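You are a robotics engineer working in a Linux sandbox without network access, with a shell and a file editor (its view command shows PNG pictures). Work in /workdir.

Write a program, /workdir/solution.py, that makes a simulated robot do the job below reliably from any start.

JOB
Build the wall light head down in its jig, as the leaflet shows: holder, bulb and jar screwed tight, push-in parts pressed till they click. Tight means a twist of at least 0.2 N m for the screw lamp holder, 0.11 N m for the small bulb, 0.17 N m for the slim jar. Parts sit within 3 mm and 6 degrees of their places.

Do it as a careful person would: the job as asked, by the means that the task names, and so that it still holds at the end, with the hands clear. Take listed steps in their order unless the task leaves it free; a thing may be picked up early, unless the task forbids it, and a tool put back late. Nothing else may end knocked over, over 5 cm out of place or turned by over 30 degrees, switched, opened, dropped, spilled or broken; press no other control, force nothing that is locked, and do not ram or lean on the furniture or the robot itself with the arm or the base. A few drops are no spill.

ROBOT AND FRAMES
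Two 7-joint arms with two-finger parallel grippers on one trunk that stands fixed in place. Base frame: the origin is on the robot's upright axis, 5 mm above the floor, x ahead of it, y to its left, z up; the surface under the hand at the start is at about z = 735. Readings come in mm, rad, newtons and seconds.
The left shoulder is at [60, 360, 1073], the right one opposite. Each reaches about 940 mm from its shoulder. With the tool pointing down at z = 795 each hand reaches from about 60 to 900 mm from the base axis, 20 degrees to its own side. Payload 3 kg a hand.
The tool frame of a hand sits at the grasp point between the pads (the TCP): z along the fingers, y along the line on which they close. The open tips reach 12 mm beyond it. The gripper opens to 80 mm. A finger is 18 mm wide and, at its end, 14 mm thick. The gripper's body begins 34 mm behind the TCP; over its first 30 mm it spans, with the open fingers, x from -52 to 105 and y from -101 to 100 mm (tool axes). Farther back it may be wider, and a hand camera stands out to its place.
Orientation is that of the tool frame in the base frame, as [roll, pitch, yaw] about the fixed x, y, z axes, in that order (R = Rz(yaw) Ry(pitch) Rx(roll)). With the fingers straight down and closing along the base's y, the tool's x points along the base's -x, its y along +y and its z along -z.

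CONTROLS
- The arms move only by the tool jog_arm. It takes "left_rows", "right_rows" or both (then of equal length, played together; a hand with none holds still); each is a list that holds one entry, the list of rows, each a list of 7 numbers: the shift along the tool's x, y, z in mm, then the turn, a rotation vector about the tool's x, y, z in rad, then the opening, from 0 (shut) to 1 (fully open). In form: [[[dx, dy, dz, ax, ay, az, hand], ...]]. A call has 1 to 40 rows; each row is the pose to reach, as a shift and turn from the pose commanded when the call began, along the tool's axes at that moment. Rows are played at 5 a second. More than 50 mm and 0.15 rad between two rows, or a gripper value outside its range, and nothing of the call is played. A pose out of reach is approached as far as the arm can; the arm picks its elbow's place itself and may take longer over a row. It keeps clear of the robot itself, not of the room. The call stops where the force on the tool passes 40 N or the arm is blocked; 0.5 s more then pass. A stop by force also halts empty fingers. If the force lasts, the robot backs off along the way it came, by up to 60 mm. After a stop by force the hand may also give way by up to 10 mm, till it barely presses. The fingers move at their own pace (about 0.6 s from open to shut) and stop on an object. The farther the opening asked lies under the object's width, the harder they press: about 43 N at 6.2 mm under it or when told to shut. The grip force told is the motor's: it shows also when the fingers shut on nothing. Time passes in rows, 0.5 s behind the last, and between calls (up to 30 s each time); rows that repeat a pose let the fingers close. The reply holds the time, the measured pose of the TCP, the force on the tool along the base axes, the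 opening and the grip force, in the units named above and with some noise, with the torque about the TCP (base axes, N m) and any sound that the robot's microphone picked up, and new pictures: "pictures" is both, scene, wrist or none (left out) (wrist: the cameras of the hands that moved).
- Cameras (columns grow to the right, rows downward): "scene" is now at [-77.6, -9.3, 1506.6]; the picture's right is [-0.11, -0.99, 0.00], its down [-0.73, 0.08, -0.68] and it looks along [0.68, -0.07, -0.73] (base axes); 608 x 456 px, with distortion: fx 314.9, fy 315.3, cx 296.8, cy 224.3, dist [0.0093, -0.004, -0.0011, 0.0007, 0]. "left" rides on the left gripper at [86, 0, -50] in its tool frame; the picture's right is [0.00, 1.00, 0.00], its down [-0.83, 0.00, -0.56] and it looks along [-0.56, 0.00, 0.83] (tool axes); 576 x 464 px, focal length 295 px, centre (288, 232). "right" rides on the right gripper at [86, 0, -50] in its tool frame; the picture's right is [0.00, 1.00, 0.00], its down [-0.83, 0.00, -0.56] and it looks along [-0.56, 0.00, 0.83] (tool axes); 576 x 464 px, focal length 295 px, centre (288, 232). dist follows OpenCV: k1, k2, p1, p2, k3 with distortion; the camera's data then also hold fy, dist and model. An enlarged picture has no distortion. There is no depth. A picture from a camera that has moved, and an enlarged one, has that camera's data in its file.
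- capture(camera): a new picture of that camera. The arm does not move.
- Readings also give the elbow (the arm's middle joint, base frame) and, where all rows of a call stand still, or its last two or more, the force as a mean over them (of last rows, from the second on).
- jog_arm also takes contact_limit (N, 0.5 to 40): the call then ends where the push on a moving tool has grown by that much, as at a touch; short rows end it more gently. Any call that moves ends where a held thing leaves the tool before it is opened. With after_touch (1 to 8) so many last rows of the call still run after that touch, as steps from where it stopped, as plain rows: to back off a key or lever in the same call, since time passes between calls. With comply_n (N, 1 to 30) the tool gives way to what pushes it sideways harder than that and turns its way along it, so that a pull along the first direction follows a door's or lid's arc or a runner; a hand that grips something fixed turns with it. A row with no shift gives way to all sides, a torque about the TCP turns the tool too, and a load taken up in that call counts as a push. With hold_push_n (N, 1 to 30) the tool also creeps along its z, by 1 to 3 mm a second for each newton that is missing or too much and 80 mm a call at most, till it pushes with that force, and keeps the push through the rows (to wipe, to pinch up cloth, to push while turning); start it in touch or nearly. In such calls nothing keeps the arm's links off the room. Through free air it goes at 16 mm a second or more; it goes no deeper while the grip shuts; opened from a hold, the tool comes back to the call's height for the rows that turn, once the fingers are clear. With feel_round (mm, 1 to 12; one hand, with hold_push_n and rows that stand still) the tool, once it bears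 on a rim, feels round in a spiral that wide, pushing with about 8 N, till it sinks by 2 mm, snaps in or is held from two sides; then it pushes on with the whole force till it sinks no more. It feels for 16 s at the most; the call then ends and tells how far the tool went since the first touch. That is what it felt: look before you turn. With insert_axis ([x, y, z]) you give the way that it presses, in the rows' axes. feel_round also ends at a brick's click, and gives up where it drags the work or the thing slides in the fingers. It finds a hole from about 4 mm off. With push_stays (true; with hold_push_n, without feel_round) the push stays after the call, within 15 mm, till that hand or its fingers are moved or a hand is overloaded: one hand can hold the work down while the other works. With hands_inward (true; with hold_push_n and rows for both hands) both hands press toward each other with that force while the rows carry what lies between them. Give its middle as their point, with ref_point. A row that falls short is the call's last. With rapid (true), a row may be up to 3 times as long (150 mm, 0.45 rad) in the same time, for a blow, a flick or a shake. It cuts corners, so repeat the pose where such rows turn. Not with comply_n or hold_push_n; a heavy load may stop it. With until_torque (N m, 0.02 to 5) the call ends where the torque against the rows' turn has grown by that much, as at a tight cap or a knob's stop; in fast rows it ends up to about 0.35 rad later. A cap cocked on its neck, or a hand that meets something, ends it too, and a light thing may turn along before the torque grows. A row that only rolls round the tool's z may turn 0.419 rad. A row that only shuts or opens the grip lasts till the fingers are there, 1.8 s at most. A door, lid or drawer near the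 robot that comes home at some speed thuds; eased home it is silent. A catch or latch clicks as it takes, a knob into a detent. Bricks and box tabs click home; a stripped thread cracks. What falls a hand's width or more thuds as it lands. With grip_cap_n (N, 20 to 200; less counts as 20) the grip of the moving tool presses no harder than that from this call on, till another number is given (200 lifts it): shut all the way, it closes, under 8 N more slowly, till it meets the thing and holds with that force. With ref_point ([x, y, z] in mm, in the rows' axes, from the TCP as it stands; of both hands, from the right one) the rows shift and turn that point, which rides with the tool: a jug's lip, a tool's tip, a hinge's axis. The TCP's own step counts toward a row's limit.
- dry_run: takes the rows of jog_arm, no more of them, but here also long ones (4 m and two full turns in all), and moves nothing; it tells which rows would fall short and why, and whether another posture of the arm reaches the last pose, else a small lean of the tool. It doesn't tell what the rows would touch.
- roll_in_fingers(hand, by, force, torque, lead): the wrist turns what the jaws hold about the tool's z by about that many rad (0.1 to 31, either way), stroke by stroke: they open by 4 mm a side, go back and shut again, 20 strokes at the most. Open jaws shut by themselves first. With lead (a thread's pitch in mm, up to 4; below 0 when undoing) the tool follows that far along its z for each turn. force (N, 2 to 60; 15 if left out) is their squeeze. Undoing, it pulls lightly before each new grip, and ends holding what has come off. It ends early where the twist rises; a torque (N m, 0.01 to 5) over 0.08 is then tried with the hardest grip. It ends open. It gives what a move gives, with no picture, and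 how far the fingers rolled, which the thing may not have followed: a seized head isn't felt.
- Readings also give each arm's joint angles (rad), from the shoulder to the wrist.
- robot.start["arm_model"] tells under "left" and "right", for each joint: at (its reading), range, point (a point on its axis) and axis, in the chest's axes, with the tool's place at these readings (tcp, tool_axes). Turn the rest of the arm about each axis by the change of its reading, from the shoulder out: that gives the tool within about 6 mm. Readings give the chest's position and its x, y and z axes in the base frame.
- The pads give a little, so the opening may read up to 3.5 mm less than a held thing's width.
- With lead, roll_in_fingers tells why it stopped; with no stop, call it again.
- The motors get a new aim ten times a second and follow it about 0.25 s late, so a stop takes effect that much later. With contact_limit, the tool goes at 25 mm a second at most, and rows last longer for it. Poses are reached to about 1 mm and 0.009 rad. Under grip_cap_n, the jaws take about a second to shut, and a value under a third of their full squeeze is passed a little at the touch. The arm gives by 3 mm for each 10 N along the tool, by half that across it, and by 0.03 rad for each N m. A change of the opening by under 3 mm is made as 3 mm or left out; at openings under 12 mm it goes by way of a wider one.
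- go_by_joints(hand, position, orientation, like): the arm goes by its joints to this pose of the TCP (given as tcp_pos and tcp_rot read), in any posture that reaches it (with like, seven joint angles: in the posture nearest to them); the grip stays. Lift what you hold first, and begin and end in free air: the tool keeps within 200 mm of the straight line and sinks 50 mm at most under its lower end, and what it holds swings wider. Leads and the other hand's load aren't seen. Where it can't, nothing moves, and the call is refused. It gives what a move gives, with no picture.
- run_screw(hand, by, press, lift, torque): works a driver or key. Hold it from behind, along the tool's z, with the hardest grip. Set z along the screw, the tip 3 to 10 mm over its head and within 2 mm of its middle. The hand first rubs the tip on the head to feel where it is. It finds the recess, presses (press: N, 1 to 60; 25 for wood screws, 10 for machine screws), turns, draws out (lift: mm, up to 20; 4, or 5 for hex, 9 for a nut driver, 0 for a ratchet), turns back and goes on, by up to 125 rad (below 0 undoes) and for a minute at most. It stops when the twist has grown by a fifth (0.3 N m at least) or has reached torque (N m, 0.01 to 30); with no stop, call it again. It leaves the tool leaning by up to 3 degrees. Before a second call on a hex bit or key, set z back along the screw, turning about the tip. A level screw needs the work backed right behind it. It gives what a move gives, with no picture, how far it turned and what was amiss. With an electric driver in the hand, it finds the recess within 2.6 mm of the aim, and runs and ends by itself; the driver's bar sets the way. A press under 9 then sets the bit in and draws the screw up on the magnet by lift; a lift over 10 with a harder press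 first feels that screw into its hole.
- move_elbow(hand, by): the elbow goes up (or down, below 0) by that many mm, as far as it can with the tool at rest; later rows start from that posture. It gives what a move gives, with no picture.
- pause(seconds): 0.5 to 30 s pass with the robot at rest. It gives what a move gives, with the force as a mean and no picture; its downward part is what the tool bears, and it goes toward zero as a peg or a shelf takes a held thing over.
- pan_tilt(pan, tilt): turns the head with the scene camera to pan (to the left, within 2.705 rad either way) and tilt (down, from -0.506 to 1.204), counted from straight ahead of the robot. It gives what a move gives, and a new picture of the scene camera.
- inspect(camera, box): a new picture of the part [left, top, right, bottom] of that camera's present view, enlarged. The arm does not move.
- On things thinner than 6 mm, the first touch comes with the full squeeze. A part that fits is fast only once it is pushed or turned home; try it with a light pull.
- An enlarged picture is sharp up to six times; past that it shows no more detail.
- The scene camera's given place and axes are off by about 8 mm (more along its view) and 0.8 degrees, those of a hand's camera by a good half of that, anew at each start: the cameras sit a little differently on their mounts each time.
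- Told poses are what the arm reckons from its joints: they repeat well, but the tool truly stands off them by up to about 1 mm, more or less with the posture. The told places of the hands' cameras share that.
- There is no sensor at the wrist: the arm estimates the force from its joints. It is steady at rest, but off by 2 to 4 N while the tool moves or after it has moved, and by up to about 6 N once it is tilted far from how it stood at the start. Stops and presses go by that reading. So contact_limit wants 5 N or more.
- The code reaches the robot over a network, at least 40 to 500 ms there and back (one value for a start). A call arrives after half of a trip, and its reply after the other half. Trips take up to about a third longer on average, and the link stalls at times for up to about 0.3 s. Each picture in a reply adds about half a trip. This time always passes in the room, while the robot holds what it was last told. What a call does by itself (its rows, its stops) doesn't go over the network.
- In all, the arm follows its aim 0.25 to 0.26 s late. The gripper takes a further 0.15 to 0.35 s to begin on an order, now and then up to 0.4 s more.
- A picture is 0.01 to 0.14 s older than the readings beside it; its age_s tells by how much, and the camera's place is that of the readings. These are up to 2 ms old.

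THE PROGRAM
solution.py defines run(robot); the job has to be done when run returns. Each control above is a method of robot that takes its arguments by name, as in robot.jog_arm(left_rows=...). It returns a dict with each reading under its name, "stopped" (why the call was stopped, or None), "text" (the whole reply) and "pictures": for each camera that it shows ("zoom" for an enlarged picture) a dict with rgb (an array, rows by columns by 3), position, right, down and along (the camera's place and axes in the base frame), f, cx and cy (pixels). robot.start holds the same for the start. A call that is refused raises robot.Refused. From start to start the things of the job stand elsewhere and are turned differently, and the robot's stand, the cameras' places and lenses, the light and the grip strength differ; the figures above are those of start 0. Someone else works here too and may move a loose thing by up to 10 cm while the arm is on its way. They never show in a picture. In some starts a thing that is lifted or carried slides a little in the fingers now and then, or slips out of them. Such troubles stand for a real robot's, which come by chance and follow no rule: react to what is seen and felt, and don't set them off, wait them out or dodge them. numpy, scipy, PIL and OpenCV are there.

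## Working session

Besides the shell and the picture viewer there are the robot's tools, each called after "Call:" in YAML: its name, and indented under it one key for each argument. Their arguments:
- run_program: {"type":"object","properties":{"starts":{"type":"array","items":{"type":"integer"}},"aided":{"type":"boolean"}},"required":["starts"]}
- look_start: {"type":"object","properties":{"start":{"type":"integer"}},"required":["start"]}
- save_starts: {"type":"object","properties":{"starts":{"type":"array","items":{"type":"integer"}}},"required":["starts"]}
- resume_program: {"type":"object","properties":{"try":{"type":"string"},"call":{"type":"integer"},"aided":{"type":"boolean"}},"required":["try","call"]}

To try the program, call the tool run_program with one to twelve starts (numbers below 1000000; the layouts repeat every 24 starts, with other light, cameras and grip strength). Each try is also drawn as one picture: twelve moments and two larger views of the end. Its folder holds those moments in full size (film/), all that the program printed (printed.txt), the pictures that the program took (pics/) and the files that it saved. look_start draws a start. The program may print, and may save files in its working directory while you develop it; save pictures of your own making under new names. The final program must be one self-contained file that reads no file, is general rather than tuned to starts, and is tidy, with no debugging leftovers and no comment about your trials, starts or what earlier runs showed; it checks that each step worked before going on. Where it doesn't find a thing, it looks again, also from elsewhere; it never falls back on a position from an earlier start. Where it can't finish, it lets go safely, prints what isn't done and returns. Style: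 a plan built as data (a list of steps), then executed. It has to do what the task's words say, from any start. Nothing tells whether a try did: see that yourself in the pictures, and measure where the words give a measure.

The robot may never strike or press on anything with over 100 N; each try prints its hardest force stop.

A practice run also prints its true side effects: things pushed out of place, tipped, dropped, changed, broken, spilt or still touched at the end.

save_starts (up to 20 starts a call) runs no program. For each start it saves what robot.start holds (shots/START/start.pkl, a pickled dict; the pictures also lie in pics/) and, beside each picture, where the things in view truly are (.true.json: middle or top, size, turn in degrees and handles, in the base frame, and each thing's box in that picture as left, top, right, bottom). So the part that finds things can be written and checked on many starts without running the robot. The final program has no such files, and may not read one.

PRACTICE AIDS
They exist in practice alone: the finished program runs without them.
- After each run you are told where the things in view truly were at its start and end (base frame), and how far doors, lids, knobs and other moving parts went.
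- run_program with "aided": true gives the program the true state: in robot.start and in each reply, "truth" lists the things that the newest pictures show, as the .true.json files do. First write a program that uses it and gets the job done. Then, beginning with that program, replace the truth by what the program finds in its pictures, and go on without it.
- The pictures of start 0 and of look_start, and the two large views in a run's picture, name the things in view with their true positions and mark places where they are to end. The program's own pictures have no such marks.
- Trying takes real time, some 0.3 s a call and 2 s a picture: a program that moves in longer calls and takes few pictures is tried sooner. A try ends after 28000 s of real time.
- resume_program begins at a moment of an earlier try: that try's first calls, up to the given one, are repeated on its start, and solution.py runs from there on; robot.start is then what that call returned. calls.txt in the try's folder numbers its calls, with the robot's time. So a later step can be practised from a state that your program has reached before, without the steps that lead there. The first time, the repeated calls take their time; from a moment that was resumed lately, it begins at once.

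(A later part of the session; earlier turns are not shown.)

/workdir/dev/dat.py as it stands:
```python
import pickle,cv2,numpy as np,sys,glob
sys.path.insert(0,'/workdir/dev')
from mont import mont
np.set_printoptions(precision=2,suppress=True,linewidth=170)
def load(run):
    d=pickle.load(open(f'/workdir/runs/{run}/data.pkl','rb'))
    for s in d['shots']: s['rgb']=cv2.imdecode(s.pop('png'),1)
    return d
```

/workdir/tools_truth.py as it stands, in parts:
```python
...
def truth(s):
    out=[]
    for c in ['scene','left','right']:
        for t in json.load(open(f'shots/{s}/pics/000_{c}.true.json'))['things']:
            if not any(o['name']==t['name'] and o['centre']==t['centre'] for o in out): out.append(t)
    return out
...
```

```bash
cd /workdir && cat src/50_arm.py src/60_bench.py; cat tools_truth.py
```

```text
# ---------------------------------------------------------------- the arms

PALM = Shape(Block(WHITE, (-22, 22), (-101, 101), (-64, -34)), Block(WHITE, (-32, 32), (-103, 103), (-108, -64)),
             Block(BLACK, (-53, -22), (-16, 16), (-80, -42)), Block(BLACK, (70, 106), (-22, 22), (-82, -38)),
             Block(BLACK, (30, 95), (-20, 20), (-115, -78)),
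             Lathe(WHITE, [(0, -260), (48, -260), (48, -108), (0, -108)]), step=5)
FINGER = Shape(Block(BLACK, (-9, 9), (0, 14), (-6, 12)), Block(WHITE, (-10.5, 10.5), (3, 20), (-18, -6)),
               Block(WHITE, (-10.5, 10.5), (6, 26), (-34, -18)), step=2)
WIDEST = 80.0
ROW_SHIFT, ROW_TURN = 45.0, 0.14


def divide(start, goal, step=ROW_SHIFT, angle=ROW_TURN):
    """Evenly spaced poses on the straight way from start to goal."""
    count = int(np.ceil(max(np.divide(gap(start, goal), (step, angle)).max(), 1)))
    return [between(start, goal, (k + 1) / count) for k in range(count)]


def paced(poses, pace):
    """As few rows as trace the way through the poses, at a share of the greatest speed."""
    fine = [step for a, b in zip(poses, poses[1:]) for step in divide(a, b, 5, 0.02)]
    rows = [poses[0]]
    for here, ahead in zip(fine, fine[1:]):
        if (np.divide(gap(rows[-1], ahead), (pace * ROW_SHIFT, ROW_TURN)) > 1).any():
            rows.append(here)
    return rows[1:] + fine[-1:] * 2


def joined(first, second, axis):
    """Two pictures side by side, with the brighter one dimmed to match at the seam."""
    gain = np.median((np.take(first, -1, axis) + 1.0) / (np.take(second, 0, axis) + 1.0), axis=0)
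    return np.concatenate([first * np.minimum(1 / gain, 1), second * np.minimum(gain, 1)], axis=axis)


def hand_at(tool, width):
    aside = shift(y=width / 2)
    return [Thing("finger", FINGER, tool @ aside), Thing("finger", FINGER, tool @ turn(PI * Z) @ aside),
            Thing("palm", PALM, tool)]


class Rig:
    """The robot with its newest readings."""

    def __init__(self, robot):
        self.robot, self.state = robot, dict(robot.start)
        self.left, self.right = self.arms = Arm(self, "left", 1), Arm(self, "right", -1)
        self.left.other, self.right.other = self.right, self.left
        self.clicks = 0

    def call(self, control, **arguments):
        try:
            reply = getattr(self.robot, control)(**arguments)
        except self.robot.Refused as refusal:
            raise Trouble(f"{control} was refused: {refusal}") from refusal
        holds = {arm: inv(arm.pose) @ arm.held.place for arm in self.arms if arm.held}
        self.state.update(reply)
        for arm, hold in holds.items():
            arm.held.place = arm.pose @ hold
        self.clicks += "click" in reply["text"]
        return reply


class Arm:
    """One arm with its gripper and its camera."""

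    def __init__(self, rig, name, side):
        self.rig, self.name, self.side = rig, name, side
        chest = pose(rig.state["chest position"], Rotation.from_matrix(np.array(rig.state["chest axes"]).T).as_matrix())
        self.chain = Chain(rig.state["arm_model"][name], chest)
        self.opening, self.other, self.held, self.mount = WIDEST, None, None, Offset()
        self.first = View(rig.state["pictures"][name], self.mount, Offset(), [])
        self.told = inv(self.pose) @ self.first.told

    def read(self, key):
        return np.array(self.rig.state[f"{self.name}_{key}"], float)

    @property
    def pose(self):
        return pose(self.read("tcp_pos"), Rotation.from_euler("xyz", self.read("tcp_rot")).as_matrix())

    @property
    def joints(self):
        return self.read("joint angles")

    @property
    def width(self):
        return float(self.read("grip_width"))

    def load(self, tool):
        """The hand and what it holds, with the tool at the given pose."""
        carried = [self.held.at(tool @ inv(self.pose) @ self.held.place)] if self.held else []
        return hand_at(tool, max(self.width, self.opening)) + carried

    def forearm(self, tool, joints):
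        """Points along the middle of the arm, from the elbow to the hand."""
        (own,), (points,), _ = self.chain.forward(joints)
        line = np.vstack([np.linspace(points[3], points[5], 8), apply(own, -210 * Z)])
        return line + (tool - own)[:3, 3]

    def aimed(self, eye, bearing, tilt):
        """The tool pose that puts the camera at eye, facing the bearing; tilt makes it look more steeply down."""
        axes = turn(bearing * Z) @ turn(tilt * Y) @ DOWN
        return pose(eye - axes[:3, :3] @ self.told[:3, 3], axes)

    def play(self, poses, **options):
        """Moves through the poses; returns the last reply."""
        for first in range(0, len(poses), 40):
            steps = [inv(self.pose) @ goal for goal in poses[first:first + 40]]
            rows = [[*step[:3, 3].tolist(), *rotvec(step).tolist(), float(self.opening / WIDEST)] for step in steps]
            reply = self.rig.call("jog_arm", **{f"{self.name}_rows": [rows]}, **options)
            if reply["stopped"]:
                break
        return reply

    def follow(self, poses, **options):
        reply = self.play(poses, **options)
        if reply["stopped"] or (np.array(gap(self.pose, poses[-1])) > (15, 0.1)).any():
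            raise Trouble(f"the {self.name} hand fell short: {reply['stopped']}")

    def line(self, goal, step=20):
        self.follow(divide(self.pose, goal, step))

    def settle(self, goal):
        """Goes to a pose nearby and takes out what the joints' friction leaves over."""
        for _ in range(4):
            self.line(goal, 10)
            if (np.array(gap(self.pose, goal)) < (0.35, 0.006)).all():
                break

    def probe(self, goal, force=7, step=4):
        """Moves towards goal till something is touched; returns how far it still is."""
        self.play(divide(self.pose, goal, step), contact_limit=force)
        return gap(self.pose, goal)[0]

    def grip(self, opening):
        self.opening = min(opening, WIDEST)
        self.play([self.pose] * 3)

    def sweep(self, goal):
        """Poses and postures on a straight line to goal, turning the way round that the joints allow."""
        joints, cost = self.chain.solve(goal)
        if np.isinf(cost[0]):
            raise Trouble(f"the {self.name} hand cannot reach there")
        count = max(gap(self.pose, goal)[0] / 25, np.abs(joints - self.joints).max() / 0.2)
        shares = np.linspace(0, 1, int(count) + 2)[:, None]
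        postures = self.joints + shares * (joints - self.joints)
        poses = self.chain.forward(postures)[0]
        poses[:, :3, 3] = self.pose[:3, 3] + shares * (goal - self.pose)[:3, 3]
        poses[0], poses[-1] = self.pose, goal
        return poses, postures

    def view(self, picture, slack):
        return View(picture, self.mount, slack, [part for arm in self.rig.arms for part in hand_at(arm.pose, arm.width)])

    def enlarge(self, box):
        return self.rig.call("inspect", camera=self.name, box=[int(edge) for edge in box])["pictures"]["zoom"]

    def overview(self):
        """All that the camera sees, put together from four enlarged quarters."""
        half = self.first.size // 2
        tiles = [[self.enlarge([*half * (i, j), *half * (i + 1, j + 1)]) for i in (0, 1)] for j in (0, 1)]
        upper, lower = (joined(left["rgb"], right["rgb"], 1) for left, right in tiles)
        return self.view({**tiles[0][0], "rgb": joined(upper, lower, 0)}, Offset())

    def close_ups(self, *balls):
        """Enlarged pictures of those balls, each a middle and a radius, that lie in the camera's field."""
        views, slack, size = [], Offset(), self.first.size
        for point, radius in balls:
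            local = apply(inv(self.pose @ self.told @ self.mount.place), point)
            half = size * np.clip(self.first.f * radius * norm(local) / max(local[2], 1) ** 2 / size[1], 1 / 11.5, 0.5)
            if local[2] > 20 and self.first.inside(self.first.pixels(local), -half[1] / 2):
                middle = np.clip(self.first.pixels(local), half, size - half)
                views.append(self.view(self.enlarge([*middle - half, *middle + half]), slack))
        return views


# ---------------------------------------------------------------- what is where

FIXTURES = {"jig": leeway(10, 0.15, 5, 0.001), "leaflet": leeway(15, 0.15, 4, 0.03),
            "left board": leeway(15, 0.15, 0.05, 0.0003), "right board": leeway(15, 0.15, 0.05, 0.0003)}
LOOSE = leeway(4, 0.15)
PAIRS = ("disc", "connector")


class Bench:
    """The table and the things on it, as far as the cameras have shown them."""

    def __init__(self, rig):
        self.rig, self.things, self.clues = rig, [], []
        self.height = 735.0

    def named(self, *names):
        return [thing for thing in self.things if thing.name in names]

    @property
    def jig(self):
        return self.things[0]

    @property
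    def boards(self):
        return self.named("left board", "right board")

    def grounds(self, shape, middle, reach, cell):
        """Frames of the surfaces in each cell: the table, a board, or the slope from a board's edge down."""
        frames = []
        for x, y in itertools.product(*(at + spread(-far, far, cell) for at, far in zip(middle, reach))):
            beyond, outward = np.inf, X
            for board in self.boards:
                point, box = apply(inv(board.place), (x, y, self.height))[:2], board.shape.boxes[0, :2]
                over = np.concatenate([box[:, 0] - point, point - box[:, 1]])
                if over.max() < beyond:
                    beyond, outward = over.max(), board.place[:3, :3] @ [-X, -Y, X, Y][over.argmax()]
            if beyond > -cell / 2:
                frames.append(shift(x, y, self.height))
            if beyond < cell / 2:
                frames.append(shift(x, y, self.height + BOARD))
            if abs(beyond - shape.radius / 3) < (cell + shape.radius) / 2:
                frames.append(shift(x, y, self.height + 6) @ turn(min(0.4, 7 / shape.radius) * np.cross(Z, outward)))
        return np.array(frames)

    def find(self, name, clues, middle, reach, hints=()):
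        """The merit of the likeliest such thing within reach (along x and y) of middle, and that thing."""
        shape = SHAPES[name]
        cell = np.clip(1.3 * shape.radius, 40, 150)
        for clue in clues:
            clue.leave_out([thing for thing in self.things if thing not in self.boards], self.height)
            if shape.colour == GLASS:
                clue.mark_glass(self.boards, self.height)
        merit, place = search(clues, shape, ATTITUDES[name], self.grounds(shape, middle, reach, cell), cell,
                              self.things, FIXTURES.get(name, LOOSE), hints)
        return merit, Thing(name, LEAFLET_STAND if name == "leaflet" else shape, place)

    def calibrate(self, things, reaches):
        """Finds how the cameras truly sit on the hands, from things seen in many postures."""
        views = [clue.view for clue in self.clues]
        free = {thing: FIXTURES.get(thing.name, LOOSE) for thing in things}
        free.update({view.mount: leeway(8, 0.02) for view in views})
        if max(reaches) < 4:
            free.update({view.slack: SLACK for view in views})
        fit(views, things, free, self.things, reaches)
        self.height = self.jig.place[2, 3]

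    def take_stock(self):
        """Finds everything round the jig in the overviews."""
        self.calibrate([self.jig], (16, 12, 9, 7, 5, 4, 3, 2))
        self.calibrate([self.jig], (2, 1.5, 1))
        middle = self.jig.middle
        for name in list(ATTITUDES)[1:]:
            for _ in range(2 if name in PAIRS else 1):
                hints = [board.place for board in self.boards if name == "plate"]
                area = (middle + 300 * X, (150, 220)) if name == "leaflet" else (middle - 30 * X, (300, 540))
                merit, thing = self.find(name, self.clues, *area, hints)
                thing.merit = merit
                if merit > 0.15:
                    self.things.append(thing)
            if name == "disc":
                self.calibrate(self.named("jig", "hood", "pipe", "plate", "disc"), (3, 2, 1.5, 1))
import json,glob
def truth(s):
    out=[]
    for c in ['scene','left','right']:
        for t in json.load(open(f'shots/{s}/pics/000_{c}.true.json'))['things']:
            if not any(o['name']==t['name'] and o['centre']==t['centre'] for o in out): out.append(t)
    return out
if __name__=='__main__':
    names={}
    for s in range(24):
        for t in truth(s): names.setdefault(t['name'],[]).append((s,t))
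    for n,l in names.items():
        print(n, set(tuple(t['size']) for s,t in l), set(k for s,t in l for k in t)-{'name','centre','size','yaw','tilt','foot_top_z','box'})
        print('   '+' '.join(f"{s}:({t['centre'][0]:.0f},{t['centre'][1]:.0f},{t['centre'][2]:.0f})y{t['yaw']:.0f}t{t['tilt']}" for s,t in l))
```

```bash
cd /workdir && cat dev/lab.py dev/lab2.py dev/s4.py dev/e3.py
```

```text
import os
os.environ['OPENBLAS_NUM_THREADS']='1'
exec(open('/workdir/dev/dat.py').read())
import time
for f in sorted(glob.glob('/workdir/src/[0-4]*.py')): exec(compile(open(f).read(),f,'exec'))
FING=Shape(Block(BLACK,(-10,10),(-1,15),(-7,13)),Block(WHITE,(-11,11),(6,27),(-36,-6)))
def views_of(d):
    mounts={h:Offset() for h in('left','right')}; slacks={}; out=[]
    for i,s in enumerate(d['shots']):
        key=(s['hand'],tuple(np.round(s['position']/8)))
        key=next((k for k in slacks if k[0]==s['hand'] and norm(np.array(k[1])-s['position'])<2),(s['hand'],tuple(s['position'])))
        hands=[Thing('f',FING,turn(a*Z)@shift(y=s['width']/2),s['hand']) for a in(0,PI)]
        v=View(s,mounts[s['hand']],slacks.setdefault(key,Offset()),{s['hand']:s['tool']},hands); v.tag=s['tag']; v.hand=s['hand']; v.i=i; out.append(v)
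    return out,mounts
def overlay(v,things,others=(),gamma=0.75,up=1,crop=None):
    im=(255*(v.rgb[...,::-1]/255)**gamma).astype('uint8')
    if up!=1: im=cv2.resize(im,None,fx=up,fy=up,interpolation=cv2.INTER_CUBIC)
    im=np.ascontiguousarray(im); allp=[]
    for t in things:
        p,n,_=v.contour(t,[o for o in [*things,*others] if o is not t],2000)
        for q in v.project(apply(t.at(v.tools),p)):
            q=(q+0.5)*up-0.5; allp.append(q); cv2.circle(im,(int(q[0]*16),int(q[1]*16)),10,(0,255,0),-1,cv2.LINE_AA,4)
    if crop and allp:
        a=np.array(allp); c=(a.min(0)+a.max(0))/2; h=(a.max(0)-a.min(0)).max()*0.6
        s=crop/(2*h); im=cv2.warpAffine(im,np.array([[s,0,crop/2-s*c[0]],[0,s,crop/2-s*c[1]]]),(crop,crop))
    im=np.ascontiguousarray(im[::-1,::-1]); cv2.putText(im,str(getattr(v,'i','')),(3,18),0,0.6,(0,255,255),2)
    return im
def slacks(views): return {v.slack:SLACK for v in views}
def edge_report(views,thing,others=(),reach=1.5,minn=12):
    """per circle / line: least-squares shift of the edge"""
    groups={}; sh=thing.shape
    for v in views:
        m=match(v,thing,others,reach,3000)
        if not m: continue
        miss,local=misses(m)
        push=np.column_stack([m.normals,-(m.normals*local[:,:2]).sum(1)/local[:,2]])*v.f/local[:,2:]
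        own=push@(inv(v.camera)@thing.at(v.tools))[:3,:3]; k=np.linalg.norm(own,axis=1); own/=k[:,None]; miss=miss/k
        for p,g,e,c in zip(m.points,own,miss,m.clear):
            if c<0.4: continue
            key=None
            for x,y,r0,z0,r1,z1,_ in sh.cones:
                r=np.hypot(p[0]-x,p[1]-y); o=unit([p[0]-x,p[1]-y,0])
                if abs(r-r0)+abs(p[2]-z0)<1e-4: key=f'rim@{x:g},{y:g} r{r0:g} z{z0:g}'; row=[g@o,g[2],g[0]*(x!=0),g[1]*(x!=0)]; break
                if z1>p[2]>z0 and abs(r-r0-(r1-r0)*(p[2]-z0)/(z1-z0))<1e-4: key=f'side@{x:g},{y:g} r{r0:g} z{z0:g}'; row=[g@o,0,g[0]*(x!=0),g[1]*(x!=0)]
            if key is None:
                j=np.abs(sh.edges[:,:3]-p).sum(1).argmin(); t=sh.edges[j,3:6]
                if abs(t).max()<0.9999: key='mark'; row=[g@np.cross(t,Z),0,g[0],g[1]]
                else: key='line '+','.join('*' if abs(a)>0.5 else f'{b:g}' for a,b in zip(t,p)); row=[*(g*(1-abs(t))),0]
            groups.setdefault(key,[]).append((*row,-e))
    out=[]
    for k,g in sorted(groups.items()):
        g=np.array(g)
        if len(g)<minn: continue
        A,b=g[:,:4],g[:,4]; w=np.ones(len(b))
        for it in range(12):
            x=np.linalg.solve(A.T@(A*w[:,None])+0.01*w.sum()*np.eye(4),A.T@(w*b)); w=1/(1+((A@x-b)/0.15)**2)
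        out.append(f"{k} n{len(g)}: {' '.join(f'{a:.2f}' for a in (x[:3] if k[0]=='l' else x if abs(x[2:]).sum() else x[:2]))} e{np.median(abs(A@x-b)):.2f}")
    print(thing.name,' | '.join(out))
def true_place(t,shape,mid=None):
    R=turn(t['yaw']*DEG*Z); return pose(t['centre'],R)@pose(-np.array(shape.middle if mid is None else mid))
LONG={'hood':'cone hood','disc':'centring disc','spacer':'spacer tube','lid':'drilled lid','holder':'screw lamp holder','sleeve':'sealing sleeve','pipe':'bracket pipe','connector':'lever connector','cover':'bracket cover','plate':'wall plate','bulb':'small bulb','jar':'slim jar','collar':'trim collar','jig':'lamp jig'}
def calibrated(r):
    d=load(f'009_start{r}'); V,M=views_of(d); cal=pickle.load(open('/workdir/dev/cal.pkl','rb'))
    for h in M: M[h].place=cal[r][h]
    return d,V
def fit_truth(name,t,vs):
    sh=SHAPES[name]; best=None
    for a in ([0] if t['tilt']<1 else np.arange(4)*PI/2):
      for roll in ([0,PI/2] if name=='connector' and t['tilt'] else [0]):
        R=turn((t['yaw']*DEG+a)*Z)@turn(t['tilt']*DEG*X)@turn((roll-a)*Z)
        th=Thing(name,sh,pose(t['centre'],R)@pose(-sh.middle))
        s=fit(vs,[th],{th:leeway(3,0.1,1,0.1 if t['tilt'] else 1e-4)},reaches=(4,3,2,1.5))[0]
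        if best is None or s>best[0]: best=(s,th)
    th=best[1]
    s=fit(vs,[th],{th:leeway(3,0.1,1,0.1 if t['tilt'] else 1e-4),**slacks(vs)},reaches=(1.5,1,0.7))[0]
    return s,th
def rectify(v,place,o,ax,ay,rx,ry,scale,tick=10,gamma=0.6):
    xs=np.arange(rx[0],rx[1],1/scale); ys=np.arange(ry[1],ry[0],-1/scale)
    P=np.array(o,float)+xs[None,:,None]*np.array(ax)+ys[:,None,None]*np.array(ay)
    im=cv2.remap(v.rgb[...,::-1],v.project(apply(place,P)).astype('f4'),None,cv2.INTER_CUBIC)
    im=np.ascontiguousarray((255*(im/255)**gamma).astype('uint8'))
    for x in np.arange(np.ceil(rx[0]/tick)*tick,rx[1],tick):
        u=int(round((x-rx[0])*scale)); cv2.putText(im,f'{x:g}',(u-8,12),0,0.4,(0,255,255),1)
        for y in np.arange(np.ceil(ry[0]/tick)*tick,ry[1],tick):
            w=int(round((ry[1]-y)*scale)); cv2.circle(im,(u,w),1,(0,0,255),-1); cv2.putText(im,f'{y:g}',(0,w+4),0,0.4,(0,255,255),1)
    return im
import os
os.environ['OPENBLAS_NUM_THREADS']='1'
_s=open('/workdir/dev/lab.py').read().replace("[0-4]*.py","[0-9]*.py")
exec(_s); JIG=SHAPES['jig']
class FakeArm:
    def __init__(s,n): s.name=n
    hand=Arm.hand
def survey_views(run):
    d=load(run); M={h:Offset() for h in('left','right')}; V=[]
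    for i,s in enumerate(d['shots']):
        a=s['rgb']; s['rgb']=joined(joined(a[:464,:576],a[:464,576:],1),joined(a[464:,:576],a[464:,576:],1),0)
        T=s['told']; p=dict(rgb=s['rgb'],position=T[:3,3],right=T[:3,0],down=T[:3,1],along=T[:3,2],f=s['f'],cx=s['centre'][0]+.5,cy=s['centre'][1]+.5)
        v=View(p,M[s['hand']],Offset(),s['tools'],[t for h,w in s['widths'].items() for t in FakeArm(h).hand(w)]); v.tag=s['tag']; v.hand=s['hand']; v.i=i; V.append(v)
    return d,V,M
exec(open('/workdir/dev/lab2.py').read())
def report(b,truth):
    for th in b.things:
        e=min([norm(th.middle-t['centre']) for t in truth if t['name']==LONG.get(th.name)]+[99])
        if getattr(th,'merit',1)<0.5 or (e>2.5 and th.name in LONG): print(f"{th.name[:4]} {getattr(th,'merit',0):.2f}{' e%.0f'%e if th.name in LONG else ''}{'!!!!' if 4<e and th.name in LONG else ''}",end=' | ')
    try: print('boards',np.round([norm((b.named(x)[0].place-b.named(y)[0].place)[:3,3]) for x,y in(('hood','left board'),('plate','right board'))],1),end=' ')
    except Exception: pass
    if len(b.things)!=21: print('MISSING',21-len(b.things))
if __name__=='__main__':
  for r in map(int,sys.argv[1:]):
    d,V,M=survey_views(f'010_start{r}'); t0=time.time()
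    b=Bench(None); b.clues=[Clues(v) for v in V]
    res=[b.find('jig',[c],(620,0),(230,280)) for c in b.clues if c.view.tag=='C']
    print(f'== {r}',[(round(m,2),round(norm(t.middle-d['truth'][0]['centre']))) for m,t in res],end=' ')
    b.things.append(max(res,key=lambda e:e[0])[1]); b.take_stock(); report(b,d['truth']); print(int(time.time()-t0),'s')
    pickle.dump([(t.name,t.place) for t in b.things],open(f'runs/010_start{r}/found.pkl','wb'))
    pickle.dump(dict(M={h:m.place for h,m in M.items()}),open(f'runs/010_start{r}/fit.pkl','wb'))

import pickle
def thin(start,poses):
    fine=[p for a,b in zip([start,*poses],poses) for p in divide(a,b,8,0.025)]
    out=[start]
    for a,b in zip(fine,fine[1:]):
        if (np.array(gap(out[-1],b))>(ROW_SHIFT,ROW_TURN)).any(): out.append(a)
    return out[1:]+[fine[-1]]
def go(arm,goal):
    try: arm.follow(thin(arm.pose,list(arm.sweep(goal)[0]))+[goal])
    except Trouble as t: print(t,goal[:3,3].round()); return False
    return True
def run(robot):
    rig=Rig(robot); tr=robot.start['truth']; jig=np.array(tr[0]['centre']); z0=735; out=[]
    def keep(arm,tag):
        v=arm.overview()
        out.append(dict(png=cv2.imencode('.png',v.rgb)[1],told=v.told,f=v.f,centre=v.centre,tools=v.tools,widths={a.name:a.width for a in rig.arms},hand=arm.name,tag=tag))
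    for arm in rig.arms: go(arm,arm.aimed(np.array([450,arm.side*400,z0+390]),0,0.35))
    for arm in rig.arms:
        s=arm.side
        keep(arm,'A')
        if go(arm,arm.aimed(np.array([610,s*300,z0+390]),0,0.15)): keep(arm,'B')
        if go(arm,arm.aimed(np.array([420,s*120,z0+390]),0,0.3)): keep(arm,'C')
        for k,(yaw,tilt,back,h) in enumerate(((0,0.5,20,330),(0,-0.45,270,240),(s*1.4,0,150,300),(-s*1.4,0,150,300),(-s*2.6,0.2,70,300))):
            if go(arm,arm.aimed(np.array([jig[0]-back*np.cos(yaw),jig[1]-back*np.sin(yaw),jig[2]-49+h]),yaw,tilt)): keep(arm,f'J{k}')
        go(arm,arm.aimed(np.array([450,arm.side*400,z0+390]),0,0.35))
    pickle.dump(dict(shots=out,truth=tr),open('data.pkl','wb')); print(len(out),rig.state['t'])
```

View /workdir/start0/pics/000_scene.png

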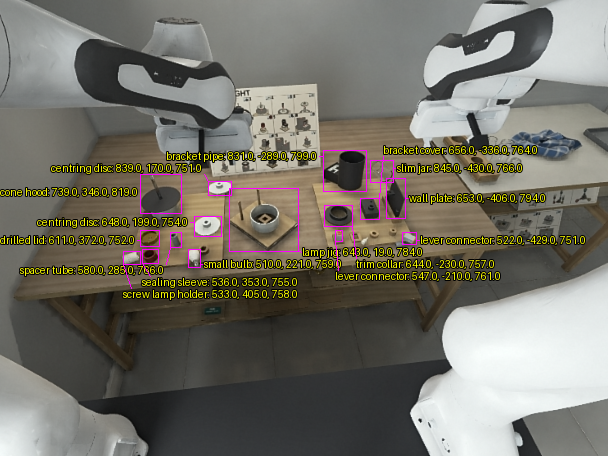

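```bash
cd /workdir && ls v runs && cat dev/dat.py dev/mont.py && python3 - <<'E'
from tools_truth import *
import numpy as np
for s in range(24):
    T=truth(s); j=[t for t in T if t['name']=='lamp jig'][0]
    print(s,'jig',[round(c) for c in j['centre'][:2]],round(j['yaw']),'lying:',' '.join(f"{t['name'].split()[-1][:4]}{round(t['tilt'])}" for t in T if t['tilt']>3))
E
```

```text
runs:
002_start1
004_start0
005_start0
006_start0
007_start0
007_start1
007_start2
007_start3
008_start0
009_start1
009_start15
009_start23
010_start0
010_start1
010_start10
010_start11
010_start2
010_start3
010_start4
010_start5
010_start6
010_start7
010_start8
010_start9

v:
a.png
all_left.png
all_right.png
b.png
g.png
l1.png
l2.png
l3.png
p1.png
p2.png
s0.png
s1.png
s10.png
s11.png
s2.png
s3.png
s4.png
s5.png
s6.png
s7.png
s8.png
s9.png
import pickle,cv2,numpy as np,sys,glob
sys.path.insert(0,'/workdir/dev')
from mont import mont
np.set_printoptions(precision=2,suppress=True,linewidth=170)
def load(run):
    d=pickle.load(open(f'/workdir/runs/{run}/data.pkl','rb'))
    for s in d['shots']: s['rgb']=cv2.imdecode(s.pop('png'),1)
    return d
import sys,cv2,numpy as np
def mont(ims,cols,out,w=None):
    ims=[cv2.imread(i) if isinstance(i,str) else i for i in ims]
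    if w: ims=[cv2.resize(i,(w,int(i.shape[0]*w/i.shape[1])),interpolation=cv2.INTER_AREA) for i in ims]
    H=max(i.shape[0] for i in ims);W=max(i.shape[1] for i in ims)
    rows=(len(ims)+cols-1)//cols
    M=np.zeros((rows*H,cols*W,3),np.uint8)
    for k,i in enumerate(ims):
        if i.ndim==2: i=cv2.cvtColor(i,cv2.COLOR_GRAY2BGR)
        M[k//cols*H:k//cols*H+i.shape[0],k%cols*W:k%cols*W+i.shape[1]]=i
    cv2.imwrite(out,M)
if __name__=='__main__':
    out=sys.argv[1];cols=int(sys.argv[2]);fs=sys.argv[3:]
    rot=False;w=None
    while fs[0].startswith('-'):
        if fs[0]=='-r': rot=True
        else: w=int(fs[0][1:])
        fs=fs[1:]
    ims=[]
    for f in fs:
        i=cv2.imread(f)
        if rot: i=np.ascontiguousarray(i[::-1,::-1])
        cv2.putText(i,'/'.join(f.split('/')[-3::2]),(3,14),0,0.5,(0,255,255),1)
        ims.append(i)
    mont(ims,cols,out,w)
0 jig [643, 19] 43 lying: disc8 pipe7 hold90 bulb90 jar78 conn90
1 jig [569, -39] -88 lying: disc8 hold108 bulb90 jar99 conn90 conn109
2 jig [557, -106] -70 lying: hold90 bulb90 jar90 conn90 conn90
3 jig [576, -8] -85 lying: disc11 hold90 bulb76 jar97 conn90 conn76
4 jig [544, -82] -149 lying: lid16 hold90 bulb90 jar90 conn90 conn90 cove9
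5 jig [654, 51] -94 lying: disc8 lid18 hold90 bulb90 jar90 conn90 conn99
6 jig [576, -36] -143 lying: pipe6 hold90 bulb90 jar90 conn90 conn90 cove9
7 jig [651, -6] -19 lying: lid17 hold90 bulb90 jar90 conn106 conn90 cove9
8 jig [746, 114] 110 lying: disc10 hold90 bulb90 jar91 conn76 conn90
9 jig [585, 42] 16 lying: hold90 bulb68 jar100 conn90 conn67
10 jig [541, 83] 86 lying: hold113 bulb90 jar89 conn90 conn90
11 jig [717, -158] -47 lying: disc12 hold90 bulb90 jar90 conn90
12 jig [706, -31] 108 lying: pipe8 hold90 bulb90 jar77 conn90 conn90
13 jig [508, 70] 137 lying: disc11 lid16 hold90 bulb90 jar90 coll10 conn90 conn90
14 jig [554, -101] -42 lying: disc7 bulb90 conn90 conn90
15 jig [621, -12] 94 lying: bulb91 conn90 conn90
16 jig [486, -99] -126 lying: hold90 bulb90 jar88 conn112 conn90
17 jig [705, 120] 161 lying: pipe6 hold90 bulb90 conn79 conn114
18 jig [671, -67] -116 lying: hold90 bulb90 jar90 conn90 conn90
19 jig [506, 74] -24 lying: disc7 hold90 bulb102 jar90 conn90 conn90
20 jig [627, 118] -86 lying: pipe8 hold90 bulb103 jar89 conn76
21 jig [653, -46] -174 lying: disc11 lid16 pipe6 hold90 bulb90 conn90 conn90 cove9
22 jig [586, 5] 61 lying: pipe8 hold109 bulb75 jar90 conn90 conn90
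23 jig [549, -83] 167 lying: disc8 hold90 bulb90 conn72 conn90
```

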